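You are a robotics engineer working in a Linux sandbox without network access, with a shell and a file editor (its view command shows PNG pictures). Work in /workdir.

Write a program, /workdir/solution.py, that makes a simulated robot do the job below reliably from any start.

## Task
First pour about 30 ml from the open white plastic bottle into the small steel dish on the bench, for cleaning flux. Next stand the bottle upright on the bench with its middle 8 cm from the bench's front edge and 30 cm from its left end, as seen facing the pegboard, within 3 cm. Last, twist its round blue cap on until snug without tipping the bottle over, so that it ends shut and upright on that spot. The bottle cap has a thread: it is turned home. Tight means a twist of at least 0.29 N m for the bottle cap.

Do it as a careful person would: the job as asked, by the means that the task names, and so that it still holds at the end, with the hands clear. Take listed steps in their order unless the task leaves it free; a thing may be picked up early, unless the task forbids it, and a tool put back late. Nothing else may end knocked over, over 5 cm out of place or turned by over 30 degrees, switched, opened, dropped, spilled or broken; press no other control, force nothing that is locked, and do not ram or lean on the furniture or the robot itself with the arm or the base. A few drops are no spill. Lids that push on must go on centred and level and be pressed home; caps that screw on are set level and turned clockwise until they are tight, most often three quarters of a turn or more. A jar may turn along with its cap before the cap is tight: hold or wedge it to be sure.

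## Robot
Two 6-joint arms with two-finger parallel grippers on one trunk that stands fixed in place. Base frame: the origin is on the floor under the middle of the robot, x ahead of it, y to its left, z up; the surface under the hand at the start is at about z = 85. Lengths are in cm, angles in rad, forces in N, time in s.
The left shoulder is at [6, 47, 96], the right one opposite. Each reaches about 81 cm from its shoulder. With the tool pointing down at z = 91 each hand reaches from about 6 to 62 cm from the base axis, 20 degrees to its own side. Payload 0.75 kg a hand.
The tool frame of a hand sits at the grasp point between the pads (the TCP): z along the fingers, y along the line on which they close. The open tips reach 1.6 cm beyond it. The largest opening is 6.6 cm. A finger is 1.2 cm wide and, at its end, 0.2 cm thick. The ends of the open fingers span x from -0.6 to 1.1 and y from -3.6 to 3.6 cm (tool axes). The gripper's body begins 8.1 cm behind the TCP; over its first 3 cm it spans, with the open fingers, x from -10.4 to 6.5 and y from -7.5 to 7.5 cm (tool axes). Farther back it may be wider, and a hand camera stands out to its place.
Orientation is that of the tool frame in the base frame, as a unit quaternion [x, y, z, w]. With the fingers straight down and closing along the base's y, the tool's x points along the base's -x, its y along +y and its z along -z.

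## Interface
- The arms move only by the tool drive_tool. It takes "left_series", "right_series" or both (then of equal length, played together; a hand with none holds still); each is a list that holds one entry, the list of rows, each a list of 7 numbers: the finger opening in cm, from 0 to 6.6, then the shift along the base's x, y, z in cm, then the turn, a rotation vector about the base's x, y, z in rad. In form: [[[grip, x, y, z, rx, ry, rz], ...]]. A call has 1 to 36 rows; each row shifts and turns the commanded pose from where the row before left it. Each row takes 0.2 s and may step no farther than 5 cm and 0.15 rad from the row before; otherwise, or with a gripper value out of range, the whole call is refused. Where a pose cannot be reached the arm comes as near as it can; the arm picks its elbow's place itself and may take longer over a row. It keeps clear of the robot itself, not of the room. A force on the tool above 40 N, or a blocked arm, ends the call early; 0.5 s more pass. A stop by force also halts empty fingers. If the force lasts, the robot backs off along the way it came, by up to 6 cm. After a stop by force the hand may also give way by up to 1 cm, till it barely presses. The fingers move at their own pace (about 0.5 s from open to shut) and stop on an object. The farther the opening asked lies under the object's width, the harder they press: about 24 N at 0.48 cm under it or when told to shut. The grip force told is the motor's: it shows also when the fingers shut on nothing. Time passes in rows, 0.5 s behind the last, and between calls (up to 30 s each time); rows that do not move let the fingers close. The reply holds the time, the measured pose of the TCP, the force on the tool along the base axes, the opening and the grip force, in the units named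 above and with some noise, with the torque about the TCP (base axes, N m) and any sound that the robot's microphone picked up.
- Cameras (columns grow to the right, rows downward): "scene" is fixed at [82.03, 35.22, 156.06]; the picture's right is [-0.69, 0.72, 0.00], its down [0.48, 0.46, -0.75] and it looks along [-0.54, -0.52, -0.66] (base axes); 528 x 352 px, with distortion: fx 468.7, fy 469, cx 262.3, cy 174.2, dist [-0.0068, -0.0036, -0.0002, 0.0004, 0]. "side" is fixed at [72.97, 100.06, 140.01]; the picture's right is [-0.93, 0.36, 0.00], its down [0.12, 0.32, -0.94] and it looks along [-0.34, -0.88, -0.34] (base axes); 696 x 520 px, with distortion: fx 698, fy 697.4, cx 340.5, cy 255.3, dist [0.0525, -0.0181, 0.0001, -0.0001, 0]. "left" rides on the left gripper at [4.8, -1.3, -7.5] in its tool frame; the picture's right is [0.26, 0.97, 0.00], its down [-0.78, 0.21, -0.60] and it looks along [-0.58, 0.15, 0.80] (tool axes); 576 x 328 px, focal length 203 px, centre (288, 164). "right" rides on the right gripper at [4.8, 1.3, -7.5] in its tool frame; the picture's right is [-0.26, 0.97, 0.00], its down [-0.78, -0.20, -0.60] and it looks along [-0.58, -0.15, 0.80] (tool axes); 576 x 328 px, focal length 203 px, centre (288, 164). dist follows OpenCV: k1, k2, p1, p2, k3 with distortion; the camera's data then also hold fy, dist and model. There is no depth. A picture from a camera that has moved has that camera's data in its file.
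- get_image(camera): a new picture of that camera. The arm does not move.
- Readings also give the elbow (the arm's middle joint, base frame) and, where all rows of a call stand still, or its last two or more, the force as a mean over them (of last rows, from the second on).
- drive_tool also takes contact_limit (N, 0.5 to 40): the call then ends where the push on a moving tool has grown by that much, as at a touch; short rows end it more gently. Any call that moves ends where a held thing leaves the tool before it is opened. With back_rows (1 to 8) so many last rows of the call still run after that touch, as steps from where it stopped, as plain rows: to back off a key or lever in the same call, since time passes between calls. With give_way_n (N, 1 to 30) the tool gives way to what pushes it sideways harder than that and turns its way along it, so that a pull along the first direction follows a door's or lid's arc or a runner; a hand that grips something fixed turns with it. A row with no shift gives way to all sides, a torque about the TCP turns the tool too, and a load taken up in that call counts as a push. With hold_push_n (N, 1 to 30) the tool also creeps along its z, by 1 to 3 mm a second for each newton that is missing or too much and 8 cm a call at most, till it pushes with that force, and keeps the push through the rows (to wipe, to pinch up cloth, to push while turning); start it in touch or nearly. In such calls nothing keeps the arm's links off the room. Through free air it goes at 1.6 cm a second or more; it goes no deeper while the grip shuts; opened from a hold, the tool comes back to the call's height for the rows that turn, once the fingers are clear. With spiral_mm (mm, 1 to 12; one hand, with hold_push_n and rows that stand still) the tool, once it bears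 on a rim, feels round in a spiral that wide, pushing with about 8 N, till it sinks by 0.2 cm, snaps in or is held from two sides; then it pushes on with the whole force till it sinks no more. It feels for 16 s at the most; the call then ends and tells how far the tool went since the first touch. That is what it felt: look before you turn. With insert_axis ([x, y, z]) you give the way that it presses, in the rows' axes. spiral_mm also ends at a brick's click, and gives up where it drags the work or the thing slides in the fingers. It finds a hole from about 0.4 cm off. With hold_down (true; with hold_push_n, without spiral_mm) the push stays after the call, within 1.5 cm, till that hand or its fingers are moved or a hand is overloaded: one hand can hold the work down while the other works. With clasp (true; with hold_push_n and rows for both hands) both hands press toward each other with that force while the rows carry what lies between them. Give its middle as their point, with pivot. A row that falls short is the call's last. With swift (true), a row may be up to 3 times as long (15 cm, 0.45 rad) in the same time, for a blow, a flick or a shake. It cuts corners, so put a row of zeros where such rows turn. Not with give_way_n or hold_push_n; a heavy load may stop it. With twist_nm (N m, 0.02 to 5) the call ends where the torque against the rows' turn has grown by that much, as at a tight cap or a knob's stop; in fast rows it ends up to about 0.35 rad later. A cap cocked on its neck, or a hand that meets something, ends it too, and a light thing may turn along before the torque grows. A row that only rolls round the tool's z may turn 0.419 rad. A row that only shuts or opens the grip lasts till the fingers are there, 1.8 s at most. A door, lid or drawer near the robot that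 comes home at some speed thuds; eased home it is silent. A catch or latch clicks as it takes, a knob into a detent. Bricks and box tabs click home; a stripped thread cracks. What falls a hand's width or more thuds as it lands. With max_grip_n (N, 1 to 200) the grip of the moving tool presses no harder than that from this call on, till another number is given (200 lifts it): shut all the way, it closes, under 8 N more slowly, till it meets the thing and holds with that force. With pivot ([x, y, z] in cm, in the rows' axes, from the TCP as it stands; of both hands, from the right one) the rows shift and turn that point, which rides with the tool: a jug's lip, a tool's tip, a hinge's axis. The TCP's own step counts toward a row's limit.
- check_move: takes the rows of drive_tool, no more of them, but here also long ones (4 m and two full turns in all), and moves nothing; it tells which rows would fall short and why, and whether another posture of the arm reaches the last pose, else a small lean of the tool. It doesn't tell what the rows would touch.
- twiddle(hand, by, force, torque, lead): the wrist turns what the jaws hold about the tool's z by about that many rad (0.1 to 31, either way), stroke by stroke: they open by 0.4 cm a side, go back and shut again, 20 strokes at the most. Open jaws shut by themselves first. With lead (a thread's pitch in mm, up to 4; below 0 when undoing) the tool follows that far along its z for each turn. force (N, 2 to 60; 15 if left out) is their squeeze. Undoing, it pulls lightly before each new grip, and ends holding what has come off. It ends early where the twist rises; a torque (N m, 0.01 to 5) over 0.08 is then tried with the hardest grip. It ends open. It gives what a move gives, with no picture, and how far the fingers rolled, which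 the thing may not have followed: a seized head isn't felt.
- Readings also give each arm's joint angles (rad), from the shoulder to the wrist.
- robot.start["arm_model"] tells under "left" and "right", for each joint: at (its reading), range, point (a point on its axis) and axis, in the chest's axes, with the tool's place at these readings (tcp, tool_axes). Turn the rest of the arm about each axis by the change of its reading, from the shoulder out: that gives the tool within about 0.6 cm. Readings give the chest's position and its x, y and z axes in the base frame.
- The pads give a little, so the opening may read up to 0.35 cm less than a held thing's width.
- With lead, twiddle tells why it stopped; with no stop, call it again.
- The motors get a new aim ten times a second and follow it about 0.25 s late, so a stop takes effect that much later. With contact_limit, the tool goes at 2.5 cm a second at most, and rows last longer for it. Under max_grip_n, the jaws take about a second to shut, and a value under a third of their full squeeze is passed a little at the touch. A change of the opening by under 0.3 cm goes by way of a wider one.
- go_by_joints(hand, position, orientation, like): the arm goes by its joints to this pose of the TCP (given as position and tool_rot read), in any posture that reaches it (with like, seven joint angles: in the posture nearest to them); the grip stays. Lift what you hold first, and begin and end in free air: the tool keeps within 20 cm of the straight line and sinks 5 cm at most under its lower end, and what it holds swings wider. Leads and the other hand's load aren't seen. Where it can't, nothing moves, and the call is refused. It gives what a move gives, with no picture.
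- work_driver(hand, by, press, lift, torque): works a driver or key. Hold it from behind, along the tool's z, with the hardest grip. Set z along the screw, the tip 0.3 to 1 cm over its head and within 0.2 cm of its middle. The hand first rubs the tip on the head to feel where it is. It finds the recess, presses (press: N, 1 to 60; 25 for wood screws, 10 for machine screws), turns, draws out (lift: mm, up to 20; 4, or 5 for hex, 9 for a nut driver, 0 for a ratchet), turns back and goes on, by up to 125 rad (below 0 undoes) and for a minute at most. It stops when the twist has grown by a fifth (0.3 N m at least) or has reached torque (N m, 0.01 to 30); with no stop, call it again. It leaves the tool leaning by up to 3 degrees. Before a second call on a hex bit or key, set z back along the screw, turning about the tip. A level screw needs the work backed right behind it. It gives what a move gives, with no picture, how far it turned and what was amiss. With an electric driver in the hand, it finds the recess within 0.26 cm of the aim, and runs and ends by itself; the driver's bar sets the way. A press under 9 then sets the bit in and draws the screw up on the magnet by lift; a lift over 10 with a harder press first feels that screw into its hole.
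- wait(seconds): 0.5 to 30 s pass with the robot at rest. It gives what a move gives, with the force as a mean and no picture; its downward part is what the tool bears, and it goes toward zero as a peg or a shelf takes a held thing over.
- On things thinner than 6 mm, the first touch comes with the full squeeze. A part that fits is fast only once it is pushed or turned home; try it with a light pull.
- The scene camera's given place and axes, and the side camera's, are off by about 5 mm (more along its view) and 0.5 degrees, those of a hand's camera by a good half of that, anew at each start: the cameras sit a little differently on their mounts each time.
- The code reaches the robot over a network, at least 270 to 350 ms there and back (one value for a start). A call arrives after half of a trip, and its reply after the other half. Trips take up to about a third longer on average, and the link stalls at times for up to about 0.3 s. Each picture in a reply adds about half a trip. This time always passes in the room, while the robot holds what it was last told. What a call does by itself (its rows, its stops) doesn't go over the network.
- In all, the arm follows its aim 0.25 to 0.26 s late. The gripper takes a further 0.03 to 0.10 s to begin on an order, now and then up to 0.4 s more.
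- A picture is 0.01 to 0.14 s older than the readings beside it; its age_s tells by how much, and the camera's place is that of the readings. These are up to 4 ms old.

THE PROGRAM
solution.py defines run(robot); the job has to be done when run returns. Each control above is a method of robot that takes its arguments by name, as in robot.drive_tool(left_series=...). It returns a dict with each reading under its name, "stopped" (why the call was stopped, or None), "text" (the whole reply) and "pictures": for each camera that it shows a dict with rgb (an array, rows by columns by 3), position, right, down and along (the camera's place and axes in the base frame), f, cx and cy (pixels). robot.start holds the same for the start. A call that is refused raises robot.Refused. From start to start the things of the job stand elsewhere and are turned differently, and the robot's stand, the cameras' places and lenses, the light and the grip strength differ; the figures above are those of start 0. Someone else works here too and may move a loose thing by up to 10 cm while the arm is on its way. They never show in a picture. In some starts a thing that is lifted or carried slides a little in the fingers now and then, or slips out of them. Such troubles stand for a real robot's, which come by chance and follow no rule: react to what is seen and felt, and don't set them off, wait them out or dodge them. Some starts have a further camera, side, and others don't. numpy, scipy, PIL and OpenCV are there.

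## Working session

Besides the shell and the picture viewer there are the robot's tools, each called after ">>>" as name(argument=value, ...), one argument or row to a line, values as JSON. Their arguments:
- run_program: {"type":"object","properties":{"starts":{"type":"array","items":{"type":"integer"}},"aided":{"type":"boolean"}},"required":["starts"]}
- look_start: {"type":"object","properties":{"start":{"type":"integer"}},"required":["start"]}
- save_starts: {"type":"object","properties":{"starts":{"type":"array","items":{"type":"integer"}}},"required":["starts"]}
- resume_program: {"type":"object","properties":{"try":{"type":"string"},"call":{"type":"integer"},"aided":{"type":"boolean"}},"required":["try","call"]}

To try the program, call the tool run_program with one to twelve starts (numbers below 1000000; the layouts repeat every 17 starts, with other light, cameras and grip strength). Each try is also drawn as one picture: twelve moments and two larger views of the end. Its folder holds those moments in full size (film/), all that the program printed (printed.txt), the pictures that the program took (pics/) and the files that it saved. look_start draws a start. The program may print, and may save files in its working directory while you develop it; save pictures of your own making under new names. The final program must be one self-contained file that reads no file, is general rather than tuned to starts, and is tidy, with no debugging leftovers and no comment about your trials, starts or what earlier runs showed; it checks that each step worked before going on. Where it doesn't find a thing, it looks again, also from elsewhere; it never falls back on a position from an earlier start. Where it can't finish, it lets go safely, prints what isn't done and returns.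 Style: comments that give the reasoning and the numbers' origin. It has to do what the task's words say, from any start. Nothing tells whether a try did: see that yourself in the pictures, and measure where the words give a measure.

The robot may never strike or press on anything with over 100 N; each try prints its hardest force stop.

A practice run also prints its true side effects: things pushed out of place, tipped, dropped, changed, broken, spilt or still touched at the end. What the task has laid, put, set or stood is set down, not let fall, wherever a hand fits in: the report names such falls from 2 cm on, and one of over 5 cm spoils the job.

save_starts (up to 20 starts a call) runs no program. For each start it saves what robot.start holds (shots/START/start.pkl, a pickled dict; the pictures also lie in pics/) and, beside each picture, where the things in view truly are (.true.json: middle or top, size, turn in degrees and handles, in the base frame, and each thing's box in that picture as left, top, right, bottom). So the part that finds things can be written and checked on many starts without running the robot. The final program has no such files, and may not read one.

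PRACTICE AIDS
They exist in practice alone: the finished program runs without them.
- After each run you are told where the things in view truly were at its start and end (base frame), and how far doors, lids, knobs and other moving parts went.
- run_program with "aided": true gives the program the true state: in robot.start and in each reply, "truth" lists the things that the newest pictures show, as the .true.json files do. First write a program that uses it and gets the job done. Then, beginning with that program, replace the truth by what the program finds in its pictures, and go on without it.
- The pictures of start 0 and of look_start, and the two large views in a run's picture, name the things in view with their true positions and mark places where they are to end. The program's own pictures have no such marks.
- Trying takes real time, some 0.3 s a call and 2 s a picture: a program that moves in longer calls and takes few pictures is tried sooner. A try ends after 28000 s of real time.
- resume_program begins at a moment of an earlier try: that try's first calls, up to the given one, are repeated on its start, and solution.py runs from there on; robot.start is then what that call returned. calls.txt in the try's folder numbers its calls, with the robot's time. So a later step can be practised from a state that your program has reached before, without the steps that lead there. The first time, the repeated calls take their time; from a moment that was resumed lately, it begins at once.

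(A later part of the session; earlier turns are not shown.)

```bash
cd /workdir; cat dev/a_head.py dev/b_arm.py
```

```text
"""Pour 30 ml from the bottle into the dish, stand the bottle on its spot, and screw its cap on."""
from collections import namedtuple
from contextlib import suppress
from itertools import product

import cv2
import numpy as np
from scipy.spatial.transform import Rotation

POUR_ML = 30.0                     # these five come from the task; lengths are in cm throughout
FROM_FRONT, FROM_END = 8.0, 30.0
TIGHT_NM = 0.29
BENCH_Z = 85.0

UP = np.array([0.0, 0.0, 1.0])
DEG = np.pi / 180


class Trouble(Exception):
    """A step did not work, and trying again did not help."""


class OutOfReach(Trouble):
    """An arm cannot get to where it is needed."""


def unit(v):
    return np.asarray(v, float) / np.linalg.norm(v)


def dot(a, b):
    return np.einsum("...k,...k", a, b)


def turn(vector):
    return cv2.Rodrigues(np.asarray(vector, float))[0]


def turn_of(matrix):
    return Rotation.from_matrix(matrix).as_rotvec()


def turn_between(a, b):
    """The smallest turn that takes the direction a to b."""
    axis = np.cross(a, b)
    size = np.linalg.norm(axis)
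    return turn(axis / size * np.arctan2(size, a @ b)) if size > 1e-9 else np.eye(3)


def angle_between(a, b):
    return np.arctan2(np.linalg.norm(np.cross(a, b)), a @ b)


def heading(azimuth):
    return np.array([np.cos(azimuth), np.sin(azimuth), 0.0])


def aim(azimuth, pitch):
    """Tool axes with the fingers towards `azimuth`, `pitch` below level, closing level."""
    ahead = heading(azimuth)
    z = ahead * np.cos(pitch) - UP * np.sin(pitch)
    x = -ahead * np.sin(pitch) - UP * np.cos(pitch)
    return np.column_stack([x, np.cross(z, x), z])


def eased(steps):
    """Fractions from 0 to 1 that start and end gently; the longest step is 1.5 / steps."""
    t = np.linspace(0, 1, steps + 1)
    return t * t * (3 - 2 * t)


# ---------------------------------------------------------------- arms

JOINTS = [0, 1, 3, 4, 5, 6]        # the readings list a seventh joint that never moves
# Dry friction leaves each joint a dead band (rad, full width; measured by slow sweeps to and fro).
DEAD_BAND = np.array([0.006, 0.042, 0.013, 0.006, 0.012, 0.006])
# A step back by this much more frees each joint for sure, though its dead band varies.
BACK_OFF = np.array([0.006, 0.015, 0.014, 0.008, 0.010, 0.008])
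# Joint ranges, less a margin. Elbow and wrist stay 0.25 rad from straight: there the arm is
# singular, and stalls.
JOINT_LOW = np.array([-2.9, -1.7, 0.44, -2.85, 0.25, -2.9])
JOINT_HIGH = np.array([2.9, 1.15, 2.9, 2.85, 2.12, 2.9])
BENT = np.array([0, 0.4, 1.4, 0, 0, 0])    # a posture with both links pointing forward, to solve from
OPEN, TIPS = 6.6, 1.6              # the widest opening, and how far the tips reach beyond the TCP
# Balls that fill the hand's given spans: x, y beyond the pad, z and radius for each finger and its
# rail, then x, y, z and radius for the motor, the camera's mount and the wrist.
FINGER = np.array([[0.3, 0.1, 0.9, 0.8], [0.3, 0.7, -2, 1.6], [0, 1.5, -6, 2.4], [-0.5, 1.7, -10, 2.5]])
PALM = np.array([[2.5, 0, -11, 4], [-3, 0, -12, 3.5], [-7.4, 0, -11, 3], [0, 0, -17, 4]])


def gap(balls, others):
    """The least distance between two sets of balls."""
    return np.min(np.linalg.norm(balls[:, None, :3] - others[:, :3], axis=-1) - balls[:, 3:] - others[:, 3])


class Arm:
    """One arm: its kinematics, and moves that make up for the joints' dead bands."""

    def __init__(self, rig, side):
        self.rig, self.side = rig, side
        start = rig.robot.start
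        model = start["arm_model"][side]
        chest = np.array(start["chest position"])
        self.at = np.array(model["at"])[JOINTS]
        self.points = np.array(model["point"])[JOINTS] + chest
        self.axes = np.array([unit(a) for a in np.array(model["axis"])[JOINTS]])
        self.tcp = np.array(model["tcp"]) + chest
        self.tool = Rotation.from_matrix(np.array(model["tool_axes"]).T).as_matrix()
        self.shoulder = self.points[1]
        self.bent = self.chain(BENT)
        self.lead = np.zeros(6)    # how far each joint's aim lies ahead of it, within its dead band
        self.grip = OPEN
        self.lean = np.eye(3)      # how the tool truly leans against its reading
        # The tool's axes as commanded. Only a turn about this very z leaves the other joints still.
        # The arms start aimed straight down, and sag a little from that.
        self.told = aim(0, np.pi / 2)
        if np.linalg.norm(turn_of(self.pose[1] @ self.told.T)) > 0.06:
            self.told = self.pose[1]
        self.camera = (start["pictures"][side]["position"] - self.pose[0]) @ self.pose[1]
        self.mount = np.zeros(3)   # how far the camera truly sits from that given place (tool axes)
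        self.shape = self.held = self.width = None      # what the hand holds, its pose in tool axes, its width

    def reading(self, name):
        return np.array(self.rig.last[f"{self.side}_{name}"])

    @property
    def joints(self):
        return self.reading("joint angles")[JOINTS]

    @property
    def pose(self):
        return self.reading("position"), self.lean @ Rotation.from_quat(self.reading("tool_rot")).as_matrix()

    @property
    def opening(self):
        return float(self.reading("opening"))

    @property
    def carried(self):
        place, rot = self.pose
        return Seen(place + rot @ self.held.foot, rot @ self.held.axis, self.held.match)

    def carrying(self, foot, axis, rot):
        """The pose, turned about like `rot`, that brings the held thing to this foot and axis."""
        rot = turn_between(rot @ self.held.axis, axis) @ rot
        return foot - rot @ self.held.foot, rot

    def down(self, place, roll=0.0):
        """Tool axes that point down at `place` with the last joint at `roll`."""
        return aim(self.azimuth_to(place) - roll, np.pi / 2)

    def level(self, seen):
        """Learn the tool's true lean from a thing that this hand's camera saw standing. Gives it upright."""
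        place, change = self.pose[0], turn_between(seen.axis, UP)
        self.lean = change @ self.lean
        return Seen(place + change @ (seen.foot - place), UP, seen.match)

    def azimuth_to(self, point):
        return np.arctan2(point[1] - self.shoulder[1], point[0] - self.shoulder[0])

    def chain(self, q):
        """TCP, tool axes, and each joint's point and axis at the joint angles q."""
        rot, shift, points, axes = np.eye(3), np.zeros(3), [], []
        for point, axis, angle in zip(self.points, self.axes, q - self.at):
            points.append(rot @ point + shift)
            axes.append(rot @ axis)
            step = turn(axis * angle)
            shift = shift + rot @ (point - step @ point)
            rot = rot @ step
        return rot @ self.tcp + shift, rot @ self.tool, points, axes

    def solve(self, place, rot):
        """Joint angles for a tool pose (elbow up, wrist bent forward), or None if out of reach."""
        tcp0, rot0, points, axes = self.bent
        rot = self.lean.T @ rot
        upper, fore = points[2] - points[1], points[4] - points[2]
        a, b = np.linalg.norm(upper), np.linalg.norm(fore)
        wrist = place - rot @ rot0.T @ (tcp0 - points[4]) - self.shoulder
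        reach = np.linalg.norm(wrist)
        if not 10 < reach < a + b:
            return None

        def rise(v):
            return np.arctan2(v[2], np.hypot(v[0], v[1]))

        q = np.zeros(6)
        q[0] = axes[0][2] * (np.arctan2(wrist[1], wrist[0]) - np.arctan2(fore[1], fore[0]))
        q[1] = rise(upper) - rise(wrist) - np.arccos((a * a + reach ** 2 - b * b) / (2 * a * reach))
        q[2] = rise(fore) - rise(wrist) + np.arccos((b * b + reach ** 2 - a * a) / (2 * b * reach)) - q[1]
        q += BENT
        rest = rot0 @ self.chain(q)[1].T @ rot @ rot0.T
        basis = np.column_stack([axes[3], axes[4], np.cross(axes[3], axes[4])])
        q[3:] = Rotation.from_matrix(basis.T @ rest @ basis).as_euler("XYX")
        return q if np.all((q > JOINT_LOW) & (q < JOINT_HIGH)) else None

    def body(self, joints):
        """Balls round forearm and hand, and round what it holds, at these joint angles."""
        place, rot, points, _ = self.chain(joints)
        finger = FINGER + [0, (self.width if self.held else self.grip) / 2, 0, 0]
        hand = np.vstack([finger, finger * [1, -1, 1, 1], PALM] + ([self.shape.balls(*self.held[:2])] if self.held else []))
        hand[:, :3] = place + hand[:, :3] @ (self.lean @ rot).T
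        return np.vstack([hand, np.column_stack([np.linspace(points[4], points[2], 6), np.full(6, 4.0)])])

    def room(self, poses, obstacles):
        """The least gap to the obstacles at all these poses; there is none at a pose out of reach."""
        joints = [self.solve(*pose) for pose in poses]
        return min(-np.inf if q is None else gap(self.body(q), obstacles) for q in joints)

    def ease(self, poses):
        """How far (rad) the joints stay from their limits at all these poses; negative if one is out of reach."""
        joints = [self.solve(*pose) for pose in poses]
        if any(q is None for q in joints):
            return -np.inf
        return min(np.min(joints - JOINT_LOW), np.min(JOINT_HIGH - joints))

    def drive(self, rows, **options):
        """Play rows of [x, y, z, rx, ry, rz]. Tells whether a stop that the options ask for came."""
        rows = [[float(self.grip)] + [float(v) for v in row] for row in rows]
        for first in range(0, len(rows), 36):
            some = rows[first:first + 36]
            stopped = self.rig.call("drive_tool", **{self.side + "_series": [some]}, **options)["stopped"]
            for row in some:
                self.told = turn(row[4:]) @ self.told
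            if stopped:            # after a stop the robot aims at where the tool is
                self.told, self.lead = self.lean.T @ self.pose[1], np.zeros(6)
            if self.held and self.opening < self.width - 0.8:
                self.held = None
                raise Trouble(f"the {self.shape.name} left the {self.side} hand")
            if stopped and not options:
                raise Trouble(f"the {self.side} arm was {stopped}")
            if stopped:
                return True
        return False

    def follow(self, path):
        """Follow joint angles, one set a row. A joint that turns back is first led across its dead band."""
        half = DEAD_BAND / 2
        lead = self.lead
        poses = [self.chain(path[0] + lead)[:2]]
        for before, after in zip(path, path[1:]):
            # Tenfold, so that a move of 4 mrad, a little over the joints' scatter, crosses the widest band.
            lead = np.clip(lead + 10 * (after - before), -half, half)
            poses.append(self.chain(after + lead)[:2])
        rows = []
        for (p0, r0), (p1, r1) in zip(poses, poses[1:]):
            row = np.r_[p1 - p0, turn_of(r1 @ r0.T)]
            parts = int(max(np.linalg.norm(row[:3]) / 4.8, np.linalg.norm(row[3:]) / 0.145)) + 1
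            rows += [row / parts] * parts
        self.lead = lead
        self.drive(rows)

    def rest(self):
        """Take the lead off the joints. Left on, it makes them creep by some mm in ten seconds."""
        (p0, r0), (p1, r1) = self.chain(self.here + self.lead)[:2], self.chain(self.here)[:2]
        self.lead = np.zeros(6)
        self.drive([np.r_[p1 - p0, turn_of(r1 @ r0.T)]])

    def reach(self, place, rot):
        """Joint angles for a pose. Where there are none, the tool leans as little as will do: a steep one
        outwards, which gains reach, and a flat one downwards, which bends the wrist."""
        across = heading(self.azimuth_to(place) - np.pi / 2) * (1 if rot[2, 2] < -0.85 else -1)
        for angle in np.arange(0, 20, 0.25) * DEG:
            joints = self.solve(place, turn(across * angle) @ rot)
            if joints is not None:
                return joints
        raise OutOfReach(f"the {self.side} arm cannot reach {np.round(place, 1)}")

    @property
    def here(self):
        """The present joint angles; solved from the pose where that works, as it is read more finely."""
        joints = self.solve(*self.pose)
        return self.joints if joints is None or abs(joints - self.joints).max() > 0.1 else joints

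    def line(self, place, rot, step=2.5, step_turn=0.08):
        """Move straight, by at most `step` cm and `step_turn` rad a row."""
        p0, r0 = self.pose
        spin = turn_of(rot @ r0.T)
        rows = 1.5 * max(np.linalg.norm(place - p0) / step, np.linalg.norm(spin) / step_turn)
        path = [self.reach(p0 + (place - p0) * t, turn(spin * t) @ r0) for t in eased(int(rows) + 1)[1:]]
        self.follow([self.here] + path)

    def swing(self, joints):
        """Move through free air by the joints, which keeps the wrist from its straight posture."""
        start = self.here
        step, step_turn = (2, 0.06) if self.held and self.shape is BOTTLE else (3.5, 0.13)     # lest it slop
        poses = [self.chain(q) for q in np.linspace(start, joints, 11)]
        rows = 15 * max(max(np.linalg.norm(b[0] - a[0]) / step, np.linalg.norm(turn_of(b[1] @ a[1].T)) / step_turn)
                        for a, b in zip(poses, poses[1:]))
        self.follow([start + (joints - start) * t for t in eased(int(rows) + 1)])

    def settle(self, place, rot, within=0.1):
        """Come to a pose exactly. Each joint backs off and comes again from the same side, that of a
        descent: then friction leaves the same rest each time, and the next try takes it up."""
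        goal = self.reach(place, rot)
        away = np.where(goal - self.reach(place - UP, rot) > -0.002, BACK_OFF, -BACK_OFF)
        if np.linalg.norm(place - self.pose[0]) > 1:
            self.line(place + 0.5 * UP, rot, step=1.5)
        too_high = 0
        for _ in range(5):
            self.follow([self.here] + [goal + away * share for share in (1, 1, 1, 0.5, 0.2, 0)])
            off = (place - self.pose[0]) * [1, 1, 0.5]      # height matters least
            too_high += off[2] < -0.12                      # twice, and the hand rests on something
            self.rig.note('   settle', self.side, place - self.pose[0], turn_of(rot @ self.pose[1].T) / DEG)  # DEV
            if too_high > 1 or np.linalg.norm(off) < within and np.linalg.norm(turn_of(rot @ self.pose[1].T)) < DEG:
                break

    def roll(self, angle, step=0.25, **options):
        """Turn the tool about its z: clockwise from above when it points down."""
        rows = int(abs(angle) / step) + 1
        self.lead[5] = np.sign(angle) * DEAD_BAND[5] / 2
        return self.drive([np.r_[0, 0, 0, self.told[:, 2] * angle / rows]] * rows, **options)

    def rise(self, height, step=2.5):
        place, rot = self.pose
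        self.line(place + UP * height, rot, step)

    def sink(self, most):
        """Go down till something bears the hand, and tell whether that came within `most` cm.

        Friction hides a light touch from the force reading, but the soft arm then stops sinking.
        """
        for count in range(int(most / 0.3) + 1):
            before = self.pose[0][2]
            self.rise(-0.3)
            if count and before - self.pose[0][2] < 0.11:
                return True
        return False

    def jaws(self, opening):
        self.grip, self.held = opening, None
        self.drive([np.zeros(6)] * 2)

    def take(self, shape, foot):
        """Shut the jaws on a thing that was seen standing between them."""
        self.jaws(0)
        # The pads give by up to 0.35 cm.
        if not -0.6 < self.opening - 2 * shape.radius < 0.3:
            raise Trouble(f"the {self.side} hand missed the {shape.name}")
        place, rot = self.pose
        # The jaws bring it to their middle.
        self.shape, self.width = shape, self.opening
        self.held = Seen((foot - place) @ rot * [1, 0, 1], UP @ rot, shape.sure)
        self.check_hold(lean=1.5 * DEG)

    def check_hold(self, ignore=0.0, view=None, **doubt):
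        """See how the held thing sits now, and tell how far it has slid. Less than `ignore` cm is not noted."""
        view, (foot, axis, _), (place, rot) = view or self.view(), self.carried, self.pose
        seen = self.shape.fit(view, foot, axis, **doubt)
        if seen.match < 0.9 * self.held.match:     # it may have turned between the pads, or sunk
            turned = [turn(rot[:, 1] * angle * DEG) for angle in (-20, -10, 0, 10, 20)]
            others = [self.shape.fit(view, place + r @ (foot - place) - UP * drop, r @ axis)
                      for r in turned for drop in (0, 0.7, 1.4, 2.1)]
            other = max(others, key=lambda other: other.match)
            seen = other if other.match > 1.15 * seen.match else seen
        slid = max(np.linalg.norm(seen.foot - foot + (seen.axis - axis) * up) for up in (0, self.shape.height))
        self.rig.note('  hold', self.side, (seen.foot - place) @ rot, seen.axis @ rot, seen.match, 'slid', slid, self.rig.tell(self.shape))  # DEV
        if seen.match < self.shape.sure:
            raise Trouble(f"the {self.shape.name} cannot be made out in the {self.side} hand")
        if slid > ignore:
            self.held = Seen((seen.foot - place) @ rot, seen.axis @ rot, seen.match)
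        return slid

    def view(self):
        place, rot = self.pose
        view = View(self.rig.picture(self.side), (place, rot, self.opening))
        view.eye = place + self.lean @ (view.eye - place) + rot @ self.mount
        view.axes = view.axes @ self.lean.T
        return view

    def calibrate(self, sightings):
        """Find the tool's true lean and the camera's true place from looks at one point.

        A sighting is the tool's pose and the point in its axes. The point stays where it is,
        so looks from two heights show the lean, and looks at two rolls the camera's place.
        """
        rows, targets = [np.diag([0, 0, 0, 1 / (5 * DEG), 1 / (5 * DEG), 1 / 0.4, 1 / 0.4])], [np.zeros(7)]
        for place, rot, local in sightings:
            offset, sight = rot @ local, rot @ (local - self.camera)
            distance, along = np.linalg.norm(sight), np.outer(unit(sight), unit(sight))
            # The direction is good to a pixel, the distance only to a few per cent.
            weight = (np.eye(3) - along) / (0.005 * distance) + along / (0.002 * distance ** 2)
            rows.append(weight @ np.column_stack([np.eye(3), np.cross(offset, np.eye(3)[:2]).T, -rot[:, :2]]))
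            targets.append(weight @ (place + offset))
        point, lean, mount = np.split(np.linalg.lstsq(np.vstack(rows), np.concatenate(targets), rcond=None)[0], [3, 5])
        self.rig.note('  calibrate', point, lean / DEG, mount, (np.vstack(rows) @ np.r_[point, lean, mount] - np.concatenate(targets))[7:])  # DEV
        self.lean, self.mount = turn(np.r_[lean, 0]) @ self.lean, self.mount + np.r_[mount, 0]
        return point
```

```bash
cd /workdir; sed -n 1,420p dev/f_job.py
```

```text
# ---------------------------------------------------------------- the job

# Pairs of places from which the left and the right hand's cameras overlook the bench.
LOOKOUTS = [([24, 20, 113], [25, -20, 113]), ([30, 6, 113], [30, -32, 113]), ([28, 34, 113], [32, -4, 113])]
WORKPLACE = (np.array([38.0, 0.0]), 36)    # middle and radius of what both hands reach
# The left hand's two holds on the bottle, as pitch and height. The first keeps the hand above the
# dish. The second is flatter, so that the right hand can turn over the neck.
CARRY, STEADY = (28 * DEG, 6.3), (14 * DEG, 5.8)
CARRIED_AT = 4.5           # the bottle's foot over the bench: just enough to clear the dish (3.3 cm)
BESIDE = 8.6               # from the dish's axis to that of a bottle which hangs 2 cm clear of its rim
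ML_PER_RAD = 370           # near level, what the bottle gives for more tilt: the moment of the surface about the lip
ENOUGH_ML = POUR_ML - 7    # the last step overshoots, and more runs before the stream is cut
CROWDED = 8.7              # nearer to the bottle's axis, the gripper's body (6.5 cm) does not pass the neck
CAP_OPEN = 4.8             # a cm to spare on either side of the cap
WOUND_BACK, WOUND_UP = -2.6, 2.7           # the right wrist's roll at the start and the end of a stroke


def apart(a, b):
    return np.hypot(a[0] - b[0], a[1] - b[1])


class Job:
    def __init__(self, robot):
        self.robot, self.last = robot, robot.start
        self.left, self.right = Arm(self, "left"), Arm(self, "right")
        self.fixed = [name for name in ("scene", "side") if name in robot.start["pictures"]]
        self.places = {}           # where each thing was last seen standing
        self.spots = {}            # where the bottle is to stand, as each fixed camera sees it
        self.spot = None           # and as the left arm reads it
        self.pitch = CARRY[0]      # the pitch of the left hand's present hold
        self.cramped = False       # whether the right hand found no room at the cap
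        self.mouth = None          # where the right arm reads the bottle's mouth
        self.levels = []           # all readings of the level in the dish
        self.poured, self.stands, self.cap_on, self.tight = 0.0, False, False, False

    def call(self, name, **arguments):
        self.last = getattr(self.robot, name)(**arguments)
        return self.last

    def picture(self, camera):
        return self.robot.get_image(camera=camera)["pictures"][camera]

    # ------------------------------------------------------------ room to move

    def in_the_way(self, arm, but=None):
        """Balls round the other arm and round the things that stand on the bench."""
        other = self.right if arm is self.left else self.left
        taken = [hand.shape.name for hand in (arm, other) if hand.held]
        return np.vstack([other.body(other.here)] + [shape.balls(foot) for shape, foot in self.places.items()
                                                     if shape is not but and shape.name not in taken])

    def travel(self, arm, place, rot):
        """Swing to a pose; with the shoulder raised on the way, if it passes too near to something."""
        obstacles, start, goal = self.in_the_way(arm), arm.here, arm.reach(place, rot)
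        up = np.array([0, -0.22, 0, 0, 0, 0])      # this lifts the hand by about 10 cm

        def room(joints):
            balls = arm.body(joints)
            return min(gap(balls, obstacles), np.min(balls[:, 2] - balls[:, 3]) - BENCH_Z)

        def merit(route):
            return min(needed, *(room(q) for a, b in zip([start] + route, route) for q in np.linspace(a, b, 10)))

        needed = min(3, room(start), room(goal)) - 0.5
        routes = [[goal], [(start + goal) / 2 + up, goal], [start + up, goal], [goal + up, goal], [start + up, goal + up, goal]]
        route = max(routes, key=merit)
        if len(route) > 1 or merit(route) < 1: self.note('  travel', arm.side, place, needed, [round(float(merit(r)), 1) for r in routes])  # DEV
        for joints in route:
            arm.swing(joints)

    def park(self, arm):
        """Take a hand to its own side: high up if it is empty, low over the bench if it holds the cap."""
        place = np.array([36, 24, 91] if arm.held else [23, 30, 111]) * [1, np.sign(arm.shoulder[1]), 1]
        if np.linalg.norm(arm.pose[0] - place) > 3:
            self.travel(arm, place, arm.down(place))

    # ------------------------------------------------------------ finding things

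    def look_round(self, lookouts):
        """Move the empty hands to a pair of lookouts; gives the views of all cameras that are free."""
        views = {}
        for arm, place in zip((self.left, self.right), np.array(lookouts, float)):
            pose = place, aim(-0.2 * np.sign(arm.shoulder[1]), 92 * DEG)
            if not arm.held and arm.room([pose], self.in_the_way(arm)) > 3:
                self.travel(arm, *pose)
                views[arm.side] = arm.view()
        return {name: View(self.picture(name)) for name in self.fixed} | views

    def candidates(self, shape, views):
        """Where a thing may stand, those places first on which several views agree."""
        finds = [[find for find in shape.search(view, *WORKPLACE) if find.match > 0.6 * shape.sure] for view in views.values()]
        ranked = []
        for find in sum(finds, []):        # the fixed cameras come first, and give the better place
            if all(apart(find.foot, foot) > 5 for _, foot in ranked):
                votes = [max([0] + [other.match for other in some if apart(other.foot, find.foot) < 5]) for some in finds]
                ranked.append((np.linalg.norm(votes), np.r_[find.foot[:2], BENCH_Z]))
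        ranked.sort(key=lambda entry: -entry[0])
        self.note(' candidates', shape.name, *[np.r_[foot[:2], votes] for votes, foot in ranked[:3]], self.tell(shape))  # DEV
        return [foot for votes, foot in ranked[:3] if votes > shape.sure]

    def spot_by(self, view):
        """The bottle's spot by the bench's edges in one view, in which the things must not pass for an edge."""
        feet, screens = [], []
        for shape, place in self.places.items():
            seen = shape.find(view, place, 4.5)
            feet.append(seen.foot if seen else place)
            screens += list(shape.balls(feet[-1], margin=1.2 if seen else 3))
        view.screens = screens
        if not view.hand:
            view.screens += [ball + [0, 0, 0, 1] for arm in (self.left, self.right) for ball in arm.body(arm.here)]
        return spot_in(view, np.array(feet))

    def survey(self):
        """Find the three things and the bottle's spot, looking from further places while one is missing."""
        for lookouts in LOOKOUTS:
            missing = [shape for shape in (BOTTLE, DISH, CAP) if shape not in self.places]
            if not missing and self.spot is not None:
                return
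            views = self.look_round(lookouts)
            for shape in missing:
                self.places.update({shape: foot for foot in self.candidates(shape, views)[:1]})
            for name, view in views.items():
                if self.places and name not in self.spots and (name in self.fixed or self.spot is None):
                    spot = self.spot_by(view)
                    self.note(' edges', name, spot)  # DEV
                    if spot is not None and name in self.fixed:
                        self.spots[name] = spot
                    if self.spot is None:
                        self.spot = spot

    def guesses(self, shape):
        if shape in self.places:
            yield self.places.pop(shape)
        for lookouts in LOOKOUTS:
            yield from self.candidates(shape, self.look_round(lookouts))

    def locate(self, shape, look):
        """Find a thing close up, as someone may have moved it. `look` brings a camera to a guess."""
        for guess in self.guesses(shape):
            for _ in range(3):
                self.places[shape] = guess
                try:
                    seen = look(guess)
                except OutOfReach:
                    seen = None
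                finally:
                    del self.places[shape]
                self.note(' locate', shape.name, guess, *(seen or ()), self.tell(shape))  # DEV
                if seen is None:
                    break
                moved, guess = apart(seen.foot, guess), np.r_[seen.foot[:2], BENCH_Z]
                if moved < 4:
                    self.places[shape] = guess
                    return seen
        raise Trouble(f"the {shape.name} is not to be found within reach")

    def way_to_spot(self):
        """The shift from the standing bottle to its spot, if a fixed camera shows the bottle.

        Such a camera may be off by 3 cm, but it is off alike for the bottle and for the edges.
        """
        for name, spot in self.spots.items():
            view = View(self.picture(name))
            seen = BOTTLE.find(view, self.places[BOTTLE], 4.5)
            self.note(' spot', name, seen and seen.foot, seen and seen.match, spot, 'arm', self.places[BOTTLE], self.tell(BOTTLE))  # DEV
            if seen:
                return spot - view.at_height(seen.foot, BENCH_Z)
        return None

    # ------------------------------------------------------------ lifting and setting down

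    def lift(self, arm, height):
        """Raise the held thing's foot by `height`, looking at each step whether it comes along."""
        floor, slid = arm.carried.foot[2], 0.0
        for step in (1.0, 1.0, 1.3, 1.5, 1.5):
            missing = floor + height - arm.carried.foot[2]
            if missing > 0.5:
                arm.rise(min(step, missing), step=1)
                before = arm.held
                arm.check_hold(ignore=0.15)
                slid += np.linalg.norm(arm.held.foot - before.foot + (arm.held.axis - before.axis) * arm.shape.height / 2)
                if slid > 0.7:
                    raise Trouble(f"the {arm.shape.name} slides in the {arm.side} hand")

    def set_down(self, arm, foot, rot):
        """Stand the held thing on the bench at `foot`, and open the hand."""
        arm.settle(*arm.carrying(foot + UP * 1.2, UP, rot), within=0.25)
        if not arm.sink(3):
            raise Trouble(f"the {arm.shape.name} does not come to rest on the bench")
        arm.rest()
        self.note(' down', arm.carried.foot, arm.carried.axis[:2] / DEG, self.tell(arm.shape))  # DEV
        return arm.carried.foot

    # ------------------------------------------------------------ the bottle

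    def way_to_bottle(self, foot, hold):
        """The left hand's poses on its way to the bottle: a look from above, then three ever nearer."""
        pitch, height = hold
        obstacles = self.in_the_way(self.left, but=BOTTLE)

        def way(azimuth):
            ahead = heading(azimuth)
            return [(foot + UP * 18 - ahead * 9, aim(azimuth, 50 * DEG))] + [
                (foot + UP * (height + up) - ahead * back, aim(azimuth, pitch)) for back, up in ((8, 3.5), (4.5, 0.7), (0, 0))]

        def merit(azimuth):
            poses = way(azimuth)
            ease = self.left.ease(poses + [(poses[-1][0] + UP * 7, poses[-1][1])])
            return 8 * min(ease, 0.35) + 2 * min(self.left.room(poses, obstacles), 2.5) - abs(azimuth + 20 * DEG)

        azimuth = max(np.arange(-120, 41, 5) * DEG, key=merit)
        if merit(azimuth) == -np.inf:
            raise OutOfReach("the bottle is out of the left hand's reach")
        self.note('  way', azimuth / DEG, self.left.ease(way(azimuth)), self.left.room(way(azimuth), obstacles))  # DEV
        return azimuth, way(azimuth)

    def grasp_bottle(self, hold):
        left = self.left

        def look(guess):
            self.travel(left, *self.way_to_bottle(guess, hold)[1][0])
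            return BOTTLE.find(left.view(), guess, 13)

        def see_again():
            again = BOTTLE.find(left.view(), seen.foot, 2)
            self.note(' near', left.pose[0], again and (again.foot, again.axis[:2] / DEG, again.match), self.tell(BOTTLE))  # DEV
            if again is None:
                raise Trouble("the bottle is no longer before the left hand")
            return again

        left.grip = OPEN
        self.park(self.right)
        seen = self.locate(BOTTLE, look)
        to_spot = self.way_to_spot()
        way = self.way_to_bottle(seen.foot, hold)[1]
        (far, near, at), rot = [place - seen.foot for place, _ in way[1:]], way[-1][1]
        self.travel(left, seen.foot + far, rot)
        seen = left.level(see_again())
        left.settle(seen.foot + near, rot, within=0.15)
        seen = left.level(see_again())
        left.line(seen.foot + at, rot, step=1)
        seen = see_again()
        if abs((seen.foot - left.pose[0]) @ rot[:, 1]) > 0.2:      # or one pad would push it over
            left.settle(seen.foot + at, rot, within=0.15)
        self.places[BOTTLE], self.pitch = seen.foot, hold[0]
        left.take(BOTTLE, seen.foot)
        # The bottle is now midway between the pads. If it looks otherwise, the camera is off by that.
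        off = (left.held.foot + left.held.axis * hold[1]) * [0, 1, 0]
        left.mount, left.held = left.mount - off, left.held._replace(foot=left.held.foot - off)
        self.places[BOTTLE] = left.carried.foot
        if to_spot is not None:
            self.spot = self.places[BOTTLE] + to_spot

    def take_bottle(self):
        self.grasp_bottle(CARRY)
        self.stands = False
        self.lift(self.left, CARRIED_AT)

    def hanging(self, place, azimuth):
        """The left hand's pose with the bottle upright over a place."""
        return self.left.carrying(np.r_[place[:2], self.places[BOTTLE][2] + CARRIED_AT], UP, aim(azimuth, self.pitch))

    def way_to_carry(self, start, goal):
        """Places at most 4 cm apart, on a way that leads round the dish and stays over the bench as far as can be."""
        dish = np.r_[self.places.get(DISH, goal)[:2], 0]
        ring = [dish + (BESIDE + 1) * heading(k * np.pi / 6) for k in range(12)]

        def along(route, spacing):
            return np.vstack([np.linspace(a[:2], b[:2], int(apart(a, b) / spacing) + 2)[1:] for a, b in zip(route, route[1:])])

        def cost(route):
            x, y = along(route, 0.5).T
            unsafe = np.hypot(x - dish[0], y - dish[1]) < BESIDE - 1
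            if self.spot is not None:
                unsafe |= (x < self.spot[0] - FROM_FRONT + 2) | (y > self.spot[1] + FROM_END - 2)
            return len(x) + 5 * unsafe.sum()

        return along(min(([start, *via, goal] for count in range(3) for via in product(ring, repeat=count)), key=cost), 4)

    def carry_bottle(self, goal):
        """Bring the bottle over a place.

        It is open, so it stays low and upright: if it slips, it lands on its foot. The hold is felt
        after each short stretch, before the fingers can drag it over by its neck.
        """
        left = self.left
        closing = left.pose[1][:, 1]
        azimuth, wished = np.arctan2(-closing[0], closing[1]), self.way_to_bottle(np.r_[goal[:2], BENCH_Z], CARRY)[0]
        for place in self.way_to_carry(left.carried.foot, goal):
            azimuth = max(azimuth + np.arange(-15, 16, 3) * DEG,
                          key=lambda a: 6 * min(left.ease([self.hanging(place, a)]), 0.3) - abs(a - wished))
            left.line(*self.hanging(place, azimuth), step=1.6)
            self.note('  carry', place, azimuth / DEG, wished / DEG, left.ease([self.hanging(place, azimuth)]), left.carried.foot, self.tell(BOTTLE))  # DEV
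        left.check_hold()

    def stand_bottle(self, place):
        self.carry_bottle(place)
        self.places[BOTTLE] = self.set_down(self.left, np.r_[place[:2], self.places[BOTTLE][2]], self.left.pose[1])
        self.release_bottle()

    def release_bottle(self):
        """Open the left hand, see that the bottle stays standing, and draw back."""
        left = self.left
        left.jaws(OPEN)
        seen = BOTTLE.find(left.view(), self.places[BOTTLE], 2)
        self.withdraw_left()
        if seen is None:
            raise Trouble("the bottle does not stand where it was put")
        self.places[BOTTLE] = seen.foot

    def withdraw_left(self):
        place, rot = self.left.pose
        for back, up in ((8, 3.5), (6, 6), (3, 9)):
            pose = place - back * unit(rot[:, 2] * [1, 1, 0]) + UP * up, rot
            if self.left.ease([pose]) > 0:
                self.left.line(*pose, step=1.5)
                break
        self.park(self.left)

    # ------------------------------------------------------------ pouring

    def pouring(self, dish, azimuth, tilt, above=0.0):
        """The left hand's pose with the bottle tilted towards `azimuth` and its lip over the dish."""
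        ahead = heading(azimuth)
        axis, under = UP * np.cos(tilt) + ahead * np.sin(tilt), ahead * np.cos(tilt) - UP * np.sin(tilt)
        # The lip is 3.2 cm over the rim, which the shoulder then clears by 1.4 cm; while the bottle is
        # steeper, it is as high as keeps the foot 3 cm over the bench. The stream arcs forward by up to
        # 2.5 cm, and the last drops run back along the neck as far.
        height = max(6.5, 3 + 12.5 * axis[2] - 1.5 * under[2]) + above
        lip = dish + UP * height - 0.4 * ahead
        foot = lip - BOTTLE.height * axis - BODY[-1][0] * under
        return self.left.carrying(foot, axis, aim(azimuth, self.pitch + tilt))

    def way_to_pour(self, dish):
        """The direction in which to pour, and the pose from which the right camera watches from the side."""
        left, right = self.left, self.right

        def poses(azimuth):
            return [self.pouring(dish, azimuth, tilt * DEG, above) for tilt, above in ((30, 2), (65, 2.5), (72, 0), (95, 0))]

        def watching(azimuth, pitch, distance):
            # From 39 degrees up, the near rim leaves the far wall's foot free, and the neck its lower half.
            # The hand turns 10 degrees aside, so that the bottle shows between its fingers.
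            rot = aim(azimuth + 10 * DEG, pitch)
            return dish + UP * 1.5 - distance * aim(azimuth, 39 * DEG)[:, 2] - rot @ right.camera, rot

        def merit(option):
            azimuth, pitch, distance = option
            pose = watching(*option)
            return (20 * min(right.ease([pose]), 0.15) + 3 * min(right.room([pose], taken), 3.5) - distance / 3
                    - 5 * pitch - 2 * abs(azimuth - along - np.pi / 2))

        radial = left.azimuth_to(dish)
        along = max(radial + np.arange(-60, 61, 5) * DEG, key=lambda a: 5 * min(left.ease(poses(a)), 0.2) - abs(a - radial))
        taken = np.vstack([left.body(left.reach(*pose)) for pose in poses(along)])
        best = max(product(right.azimuth_to(dish) + np.arange(-45, 31, 15) * DEG, np.arange(50, 76, 6) * DEG,
                           (23, 26, 29, 33)), key=merit)
        self.note(' pour plan', radial / DEG, along / DEG, left.ease(poses(along)), best[0] / DEG, best[1] / DEG, best[2], right.room([watching(*best)], taken))  # DEV
        if merit(best) == -np.inf:
            raise OutOfReach("the dish is out of reach")
        return along, watching(*best)

    def watch(self, dish):
        """A new view of the dish, which only the arm's creep has shifted in the picture."""
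        view = self.right.view()
        seen = DISH_RIM.pull(view, dish.foot, dish.axis, shift=0.1, lean=0.1 * DEG, reach=0.3)
        if seen.match < DISH_RIM.sure:
            raise Trouble("the dish is no longer under the bottle")
        return view, seen

    def aim_lip(self, dish, azimuth):
        """Where the dish stands by the left arm's readings, which differ from the right's by up to 3 cm.

        The right camera sees both the dish and the bottle, tilted too little to pour.
        """
        left = self.left
        target = np.r_[dish.foot[:2], self.places[BOTTLE][2]]
        for above in (2.5, 1.0):
            left.line(*self.pouring(target, azimuth, 64 * DEG, above), step=1.5, step_turn=0.06)
            left.rest()
            left.check_hold(ignore=0.3)
            (view, dish), carried = self.watch(dish), left.carried
            shifts = [dish.foot - target + np.array(step) for step in product((-2, -1, 0, 1, 2), (-2, -1, 0, 1, 2), (-0.7, 0.7))]
            seen = max((BOTTLE.pull(view, carried.foot + shift, carried.axis) for shift in shifts), key=lambda s: s.match)
            seen = BOTTLE.fit(view, seen.foot, seen.axis)
            self.note(' lip', dish.foot, dish.match, carried.foot + BOTTLE.height * carried.axis, seen.foot + BOTTLE.height * seen.axis, seen.match, np.arccos(seen.axis @ dish.axis) / DEG, np.arccos(carried.axis[2]) / DEG, self.tell(BOTTLE), self.tell(DISH))  # DEV
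            if seen.match < 0.5 * BOTTLE.sure or angle_between(seen.axis, carried.axis) > 12 * DEG:     # the hands hide half of it
                raise Trouble("the bottle cannot be made out over the dish")
            target = dish.foot + carried.foot - seen.foot + BOTTLE.height * (carried.axis - seen.axis)
        return target

    def gauge(self, dish):
        """Read how much the dish holds. Gives the dish as seen now."""
        view, dish = self.watch(dish)
        self.levels.append(level_in(view, dish))
        self.poured = volume(np.median(self.levels[:4]), self.levels[-1])      # nothing flows before the fifth look
        return dish

    def trickle(self, dish, target, azimuth):
        """Tilt on by small steps, till the level in the dish shows that it is enough."""
        left, tilt = self.left, 71 * DEG
        dish = self.gauge(dish)
        try:
            while self.poured < ENOUGH_ML:
                if tilt > 95 * DEG:
                    raise Trouble("no liquid is seen to rise in the dish")
                left.line(*self.pouring(target, azimuth, tilt), step=1, step_turn=0.03)
                left.rest()
                left.check_hold(ignore=0.5)
                dish = self.gauge(dish)
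                self.note(' tilt', tilt / DEG, np.arccos(left.carried.axis[2]) / DEG, self.levels[-1], self.poured, dish.match, self.tell(BOTTLE))  # DEV
                # Half of what is missing, but enough to keep the stream from dying and dribbling.
                tilt += np.clip(0.5 * (POUR_ML - self.poured) / ML_PER_RAD, 0.4 * DEG, 1.4 * DEG)
        finally:
            if left.held:
                left.line(*self.pouring(target, azimuth, 60 * DEG, 1), step=1.5)       # briskly, to cut the stream off
        self.call("wait", seconds=1.5)
        self.gauge(dish)
```

```bash
cd /workdir; sed -n 420,810p dev/f_job.py
```

```text
        self.gauge(dish)
        self.note(' poured', self.poured)  # DEV

    def pour(self):
        left, right = self.left, self.right
        azimuth = None

        def look(guess):
            nonlocal azimuth
            self.park(right)
            azimuth, watching = self.way_to_pour(guess)
            self.carry_bottle(guess - BESIDE * heading(azimuth))
            self.travel(right, *watching)
            right.rest()
            return (DISH_NEAR if self.poured < 3 else DISH_RIM).find(right.view(), guess, 13)

        self.tag = 'grasp'  # DEV
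        self.take_bottle()
        self.tag = 'dish'  # DEV
        dish = right.level(self.locate(DISH, look))
        # The hand tilts before it turns to the dish. Flat and in line with the forearm, the wrist would be straight.
        place, upright = left.pose
        tilted = turn(upright[:, 1] * 30 * DEG) @ upright
        left.line(place, tilted, step_turn=0.06)
        target = self.aim_lip(dish, azimuth)
        self.tag = 'pour'  # DEV
        self.trickle(dish, target, azimuth)
        self.park(right)
        for rot in (tilted, upright):
            left.line(place, rot, step=1.5, step_turn=0.06)
        self.places[DISH] = np.r_[target[:2], BENCH_Z]
        if self.poured < ENOUGH_ML:
            raise Trouble(f"the dish holds only {self.poured:.0f} ml")

    # ------------------------------------------------------------ standing it on its spot

    def near_spot(self):
        """The spot itself, or a place up to 1.5 cm from it if the dish or the right arm's reach asks for that."""
        def room(place):
            return gap(BOTTLE.balls(place), DISH.balls(self.places[DISH]))

        def merit(place):
            joints = self.right.solve(place + UP * 17, self.right.down(place))      # with the cap over the neck
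            return 5 * min(room(place), 0.5) + (0 if joints is None else 15 * min(joints[2], 0.62)) - apart(place, spot)

        spot = np.r_[self.spot[:2], BENCH_Z]
        place = max((spot + far * heading(k * np.pi / 6) for far in (0, 0.5, 1, 1.5) for k in range(12)), key=merit)
        if room(place) < -0.3:
            raise Trouble("the dish is on the bottle's spot")
        return place

    def cap_in_the_way(self):
        return CAP in self.places and not self.right.held and (self.cramped or apart(self.places[CAP], self.spot) < CROWDED)

    def stand(self, within):
        """See to it that the bottle stands free, at most `within` cm from its spot."""
        self.tag = 'stand'  # DEV
        if self.spot is None:
            raise Trouble("the bench's edges are not to be found")
        for _ in range(3):
            if self.left.held:
                if not self.cap_on and not self.right.held:
                    with suppress(Trouble):        # without its cap, the bottle can still be stood
                        self.find_cap()
                    if self.cap_in_the_way():
                        self.carry_bottle(self.spot + [4, 20, 0])
                        self.pick_cap()
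                    self.park(self.right)
                self.stand_bottle(self.near_spot())
            if BOTTLE in self.places:
                to_spot = self.way_to_spot()
                if to_spot is not None:
                    self.spot = self.places[BOTTLE] + to_spot
                self.note(' stood', self.places[BOTTLE], self.spot, self.tell(BOTTLE))  # DEV
                self.stands = apart(self.places[BOTTLE], self.spot) < within
                if self.stands and not self.cap_in_the_way():
                    return
            self.take_bottle()
        raise Trouble("the bottle does not come to stand on its spot")

    # ------------------------------------------------------------ the cap

    def see_cap(self, shape, foot, within):
        """The cap from close above, standing near `foot`."""
        view = self.right.view()
        guesses = [foot + np.array(step) * within for step in product((-0.5, 0, 0.5), (-0.5, 0, 0.5), (0,))]
        seen = max((CAP_TOP.pull(view, guess, UP, reach=0.6) for guess in guesses), key=lambda s: s.match)
        seen = shape.fit(view, seen.foot + (seen.axis - UP) * CAP.height, UP, lean=3 * DEG, reach=0.3)
        self.note(' cap', self.right.pose[0], seen.foot, seen.axis[:2] / DEG, seen.match, self.tell(CAP))  # DEV
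        if seen.match < shape.sure:
            raise Trouble("the cap is no longer under the right hand")
        return seen

    def over_cap(self, shape, foot, rot, above, within):
        """Come to `above` cm over the cap's top. Gives its foot as seen from there."""
        self.right.settle(foot + UP * (CAP.height + above), rot, within)
        seen = self.see_cap(shape, foot, 0.6)
        if angle_between(seen.axis, UP) > 10 * DEG:
            raise Trouble("the cap does not lie level")
        if shape is CAP_NEAR:
            seen = self.right.level(seen)
        return seen.foot + (seen.axis - UP) * CAP.height

    def grip_cap(self, shape, foot, rot, above):
        """Shut on the cap from `above` cm over its top, with its middle on the wrist's axis."""
        right = self.right
        foot = self.over_cap(shape, foot, rot, above, 0.1)
        if apart(foot, right.pose[0]) > 0.13:
            right.settle(foot + UP * (CAP.height + above), rot, 0.08)
        right.take(shape, foot)

    def find_cap(self):
        """The cap's foot, as seen from high above it."""
        right = self.right

        def look(guess):
            self.travel(right, guess + UP * 20 - 2 * heading(right.azimuth_to(guess)), right.down(guess, -0.8))
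            view = right.view()
            seen = CAP.find(view, guess, 13)
            seen = seen and CAP_TOP.fit(view, seen.foot, UP, reach=0.3)
            return seen if seen and seen.match > 0.8 * CAP_TOP.sure else None

        seen = self.locate(CAP, look)
        return seen.foot + (seen.axis - UP) * CAP.height

    def roll_with_room(self, foot, heights, rolls=np.arange(WOUND_BACK, WOUND_UP, 0.2)):
        """The roll, early in `rolls` if it can be, at which the right hand has room at these heights over the cap."""
        right, obstacles = self.right, self.in_the_way(self.right, but=CAP)
        rooms = np.array([right.room([(foot + UP * up, right.down(foot, roll)) for up in heights], obstacles) for roll in rolls])
        best = np.argmax(np.minimum(rooms, 3) - abs(rolls - rolls[0]) / 6)
        self.note(' pick', heights, rolls[best], rooms[best])  # DEV
        self.cramped = rooms[best] < 0
        if self.cramped:
            raise Trouble("the right hand has no room at the cap")
        return rolls[best]

    def pick_cap(self):
        right = self.right
        right.grip = CAP_OPEN
        foot = self.find_cap()
        roll = self.roll_with_room(foot, (1.9, 5, 8.5))
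        # At 8.5 cm the gripper's body passes over the bottle.
        other_roll = self.roll_with_room(foot, (8.5,), roll + np.linspace(1.7, 2.9, 7) * (1 if roll < 0 else -1))
        sightings = []
        for next_roll in (other_roll, roll, None):
            place, rot = right.pose
            sightings.append((place, rot, (foot + UP * CAP.height - place) @ rot))
            if next_roll is not None:
                self.travel(right, foot + UP * 8.5, right.down(foot, next_roll))
                seen = self.see_cap(CAP_TOP, foot, 1.5)
                foot = seen.foot + (seen.axis - UP) * CAP.height
        foot = right.calibrate(sightings) - UP * CAP.height
        rot = right.down(foot, roll)
        foot = self.over_cap(CAP_NEAR, foot, rot, 2, 0.3)
        # The camera may also sit a cm nearer to the tips or farther off. A light touch on the bench tells.
        if not right.sink(3.6):
            raise Trouble("the fingertips do not find the bench beside the cap")
        error = right.pose[0][2] - TIPS - foot[2]
        self.note(' bench', right.pose[0], error, right.reading('wrist_force'))  # DEV
        right.rise(0.6)
        if abs(error) > 1.6:
            raise Trouble("the right hand comes to rest before it reaches the cap")
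        right.mount = right.mount - [0, 0, error]
        self.grip_cap(CAP_NEAR, foot + UP * error, rot, 0.3)           # the tips end 0.3 cm over the bench
        self.places[CAP] = right.carried.foot
        self.lift(right, 2)

    def see_neck(self, mouth, within):
        """The bottle under the held cap, and the view."""
        right = self.right
        view = right.view()
        right.check_hold(view=view, lean=1.5 * DEG)
        view.screens = list(CAP.balls(*right.carried[:2], margin=-0.1))
        seen = NECK.fit(view, mouth - UP * BOTTLE.height, UP, reach=0.4) if within < 1 else NECK.find(view, mouth, within)
        if seen is None or seen.match < NECK.sure:
            raise Trouble("the bottle's neck is not to be seen under the cap")
        self.note(' mouth', seen.foot + seen.axis * BOTTLE.height, seen.axis[:2] / DEG, seen.match, 'cap', right.carried.foot, self.tell(CAP), self.tell(BOTTLE))  # DEV
        return seen, view

    def seat_cap(self):
        """Lower the cap onto the neck by sight, till it sinks to the thread.

        It has under a mm of play, about as much as the joints scatter. So it often meets the rim
        first, and would be cocked if it were pushed about there. It is lifted and aimed anew.
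        """
        right = self.right
        mouth = self.left.carried.foot + UP * BOTTLE.height
        rot = right.down(mouth, WOUND_BACK)
        right.rise(mouth[2] + 4 - right.carried.foot[2])
        self.travel(right, *right.carrying(mouth + UP * 8, UP, rot))
        mouth = right.level(self.see_neck(mouth, 4)[0]).foot + UP * BOTTLE.height
        right.settle(*right.carrying(mouth + UP * 2, UP, rot), within=0.2)
        seen, view = self.see_neck(mouth, 0.5)
        mouth = right.level(seen).foot + UP * BOTTLE.height
        mouth = view.at_height(mouth, mouth[2] - 0.33)     # the white bottle looks that much nearer than it is
        drifts, heights = [np.zeros(3)], [mouth[2]]
        for _ in range(20):
            if angle_between(right.held.axis, -UP) > 10 * DEG:
                raise Trouble("the cap has turned in the fingers")
            aimed = mouth - np.mean(drifts, axis=0)
            right.settle(*right.carrying(aimed + UP * 0.5, UP, rot), within=0.06)
            right.sink(2.2)
            self.note(' touch', mouth - right.carried.foot, self.tell(CAP), self.tell(BOTTLE))  # DEV
            if mouth[2] - right.carried.foot[2] > 0.55:    # on the rim it is 0 deep, on the thread 0.9 cm
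                seen = CAP_TOP.fit(right.view(), *right.carried[:2])
                self.note(' in', seen.axis[:2] / DEG, seen.match)  # DEV
                if angle_between(seen.axis, UP) < 8 * DEG:
                    self.mouth, self.cap_on = mouth, True
                    del self.places[CAP]
                    return
                right.rise(3, step=1)
                right.check_hold()
                continue
            # The touches tell the mouth's height, and with it the distance along the line of sight.
            # The higher ones count, as the cap may also stick half way in.
            heights.append(right.carried.foot[2])
            seen, view = self.see_neck(mouth, 0.5)
            mouth = view.at_height(seen.foot + seen.axis * BOTTLE.height, np.percentile(heights, 70))
            drifts.append((right.carried.foot - aimed) * [1, 1, 0])
            self.note(' rim', (right.carried.foot - mouth) @ right.pose[1], 'dz', (seen.foot + seen.axis * BOTTLE.height - mouth)[2], 'drift', drifts[-1])  # DEV
            right.rise(0.9, step=0.6)
        raise Trouble("the cap does not go onto the neck")

    def leave_cap(self, pushing):
        """Open the right hand and raise it. A push that is still on would sink the open hand by a cm,
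        so it is taken off in the same row; the thread then holds the cap down."""
        right = self.right
        right.grip, right.held = CAP_OPEN, None
        right.drive([np.r_[UP * 1.8 * pushing, 0, 0, 0], np.zeros(6), np.zeros(6)])
        right.rise(3, step=1.5)

    def twist(self):
        """The torque against turning the cap on."""
        return -float(self.right.reading("wrist_torque") @ self.right.lean.T @ self.right.pose[1][:, 2])

    def snug(self):
        """Turn on by small steps while the twist rises, and tell whether the cap is tight.

        The reading holds up to 0.1 N m of the wrist's own friction. Far beyond that margin the cap
        would climb out of the fingers.
        """
        twists = []
        while len(twists) < 5 or (len(twists) < 20 and twists[-1] > 0.17):
            self.right.roll(0.017)
            twists.append(self.twist())
            self.note(' snug', self.right.joints[5], twists[-1], self.right.opening, self.tell(CAP))  # DEV
            if twists[-1] > TIGHT_NM + 0.15 or sum(twist > TIGHT_NM + 0.08 for twist in twists) > 3:
                return True
        return False

    def stroke(self):
        """Turn the cap on till it is tight or the wrist is wound up."""
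        right = self.right
        for _ in range(12):
            left_over = WOUND_UP - 0.3 - right.joints[5]
            if left_over < 0.2:
                break
            # Slowly, since at the end the twist rises by 0.5 N m in 0.1 rad.
            stopped = right.roll(min(left_over, 1.75), step=0.05, hold_push_n=3, twist_nm=0.2)
            self.note(' roll', stopped, right.joints[5], self.twist(), right.pose[0], right.opening, self.tell(CAP), self.tell(BOTTLE))  # DEV
            if (stopped or self.twist() > 0.2) and self.snug():
                return True
        return False

    def tighten(self):
        right = self.right
        foot = self.mouth - UP * 0.9
        for _ in range(4):
            # A fresh grip puts the cap on the wrist's axis, so that turning does not drag the bottle.
            rot = right.down(foot, WOUND_BACK)
            self.travel(right, foot + UP * 4.5, rot)
            self.grip_cap(CAP_TOP, self.over_cap(CAP_TOP, foot, rot, 2, 0.3), rot, 0.15)
            tight = self.stroke()
            foot = right.carried.foot
            self.leave_cap(pushing=True)
            if tight:
                seen = self.see_cap(CAP_TOP, foot, 0.6)
                self.note(' shut', self.mouth - seen.foot, self.tell(CAP), self.tell(BOTTLE))  # DEV
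                if angle_between(seen.axis, UP) > 10 * DEG or self.mouth[2] - seen.foot[2] < 0.7:
                    raise Trouble("the cap is stuck without being home")
                self.tight = True
                return
        raise Trouble("the cap does not get tight")

    def close(self):
        self.tag = 'steady'  # DEV
        self.grasp_bottle(STEADY)
        if apart(self.places[BOTTLE], self.spot) > 2.3:
            raise Trouble("the bottle has left its spot")
        self.left.rest()
        if self.cap_on:
            self.find_cap_on_neck()
        else:
            self.tag = 'cap'  # DEV
            if not self.right.held:
                self.pick_cap()
            self.tag = 'seat'  # DEV
            self.seat_cap()
            self.leave_cap(pushing=False)
        self.tag = 'turn'  # DEV
        self.tighten()
        self.tag = 'end'  # DEV
        self.park(self.right)
        self.release_bottle()

    def find_cap_on_neck(self):
        right = self.right
        foot = self.left.carried.foot + UP * (BOTTLE.height - 0.9)
        right.grip = CAP_OPEN
        self.travel(right, foot + UP * 9, right.down(foot, WOUND_BACK))
        try:
            seen = self.see_cap(CAP_TOP, foot, 2.5)
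        except Trouble:
            self.cap_on = False
            raise
        self.mouth = seen.foot + (seen.axis - UP) * CAP.height + UP * 0.9

    # ------------------------------------------------------------ starting afresh

    def free_right(self):
        right = self.right
        if right.held and not self.cap_on:
            foot = self.places[CAP]
            if right.carried.foot[2] > foot[2] + 0.4:
                rot = right.pose[1]
                if apart(right.carried.foot, foot) > 2:
                    if apart(foot, self.spot) < CROWDED:
                        foot = np.r_[self.spot[:2] - [0, CROWDED + 2], foot[2]]
                    right.rise(4)
                    rot = right.down(foot, self.roll_with_room(foot, (1.9, 5, 8.5)))
                    self.travel(right, *right.carrying(foot + UP * 14, UP, rot))
                self.places[CAP] = self.set_down(right, foot, rot)
        if right.grip < CAP_OPEN:
            right.jaws(CAP_OPEN)
        if right.pose[1][2, 2] < -0.95 and right.pose[0][2] < 104:
            right.rise(107 - right.pose[0][2])
        self.park(right)

    def free_left(self):
        left = self.left
        if left.held and left.carried.foot[2] > self.places[BOTTLE][2] + 0.5:
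            foot = self.places[BOTTLE]
            if apart(left.carried.foot, foot) > 2:
                self.stand_bottle(foot)
                return
            self.places[BOTTLE] = self.set_down(left, foot, left.pose[1])
        if left.grip < OPEN:
            left.jaws(OPEN)
        if left.pose[0][2] < 102:
            self.withdraw_left()
        self.park(left)

    def let_go(self):
        """Set down what the hands hold, open them and take them out of the way."""
        self.tag = 'letgo'  # DEV
        for free in (self.free_right, self.free_left):
            for _ in range(2):
                try:
                    free()
                    break
                except (Trouble, self.robot.Refused) as trouble:
                    print("While letting go:", trouble)
                    self.note('LETGO', trouble)  # DEV

    def work(self):
        """Do whatever is still to be done."""
        if self.poured < ENOUGH_ML:
            self.survey()
            self.pour()
        if not self.tight:
            self.stand(within=1.9)
            self.close()
        self.stand(within=2.4)


def run(robot):
    job = Job(robot)
    for _ in range(7):
        try:
            job.work()
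            print(f"Done: about {job.poured:.0f} ml are poured, the bottle stands on its spot, and its cap is tight.")
            return
        except (Trouble, robot.Refused) as trouble:
            print("Starting afresh:", trouble)
            job.note('TROUBLE', trouble, job.tell(BOTTLE), job.tell(CAP), job.tell(DISH))  # DEV
            job.let_go()
    undone = {"pouring 30 ml into the dish": job.poured >= ENOUGH_ML, "standing the bottle on its spot": job.stands,
              "twisting the cap tight": job.tight}
    print("Not done:", "; ".join(step for step, done in undone.items() if not done) or "the last check")
```

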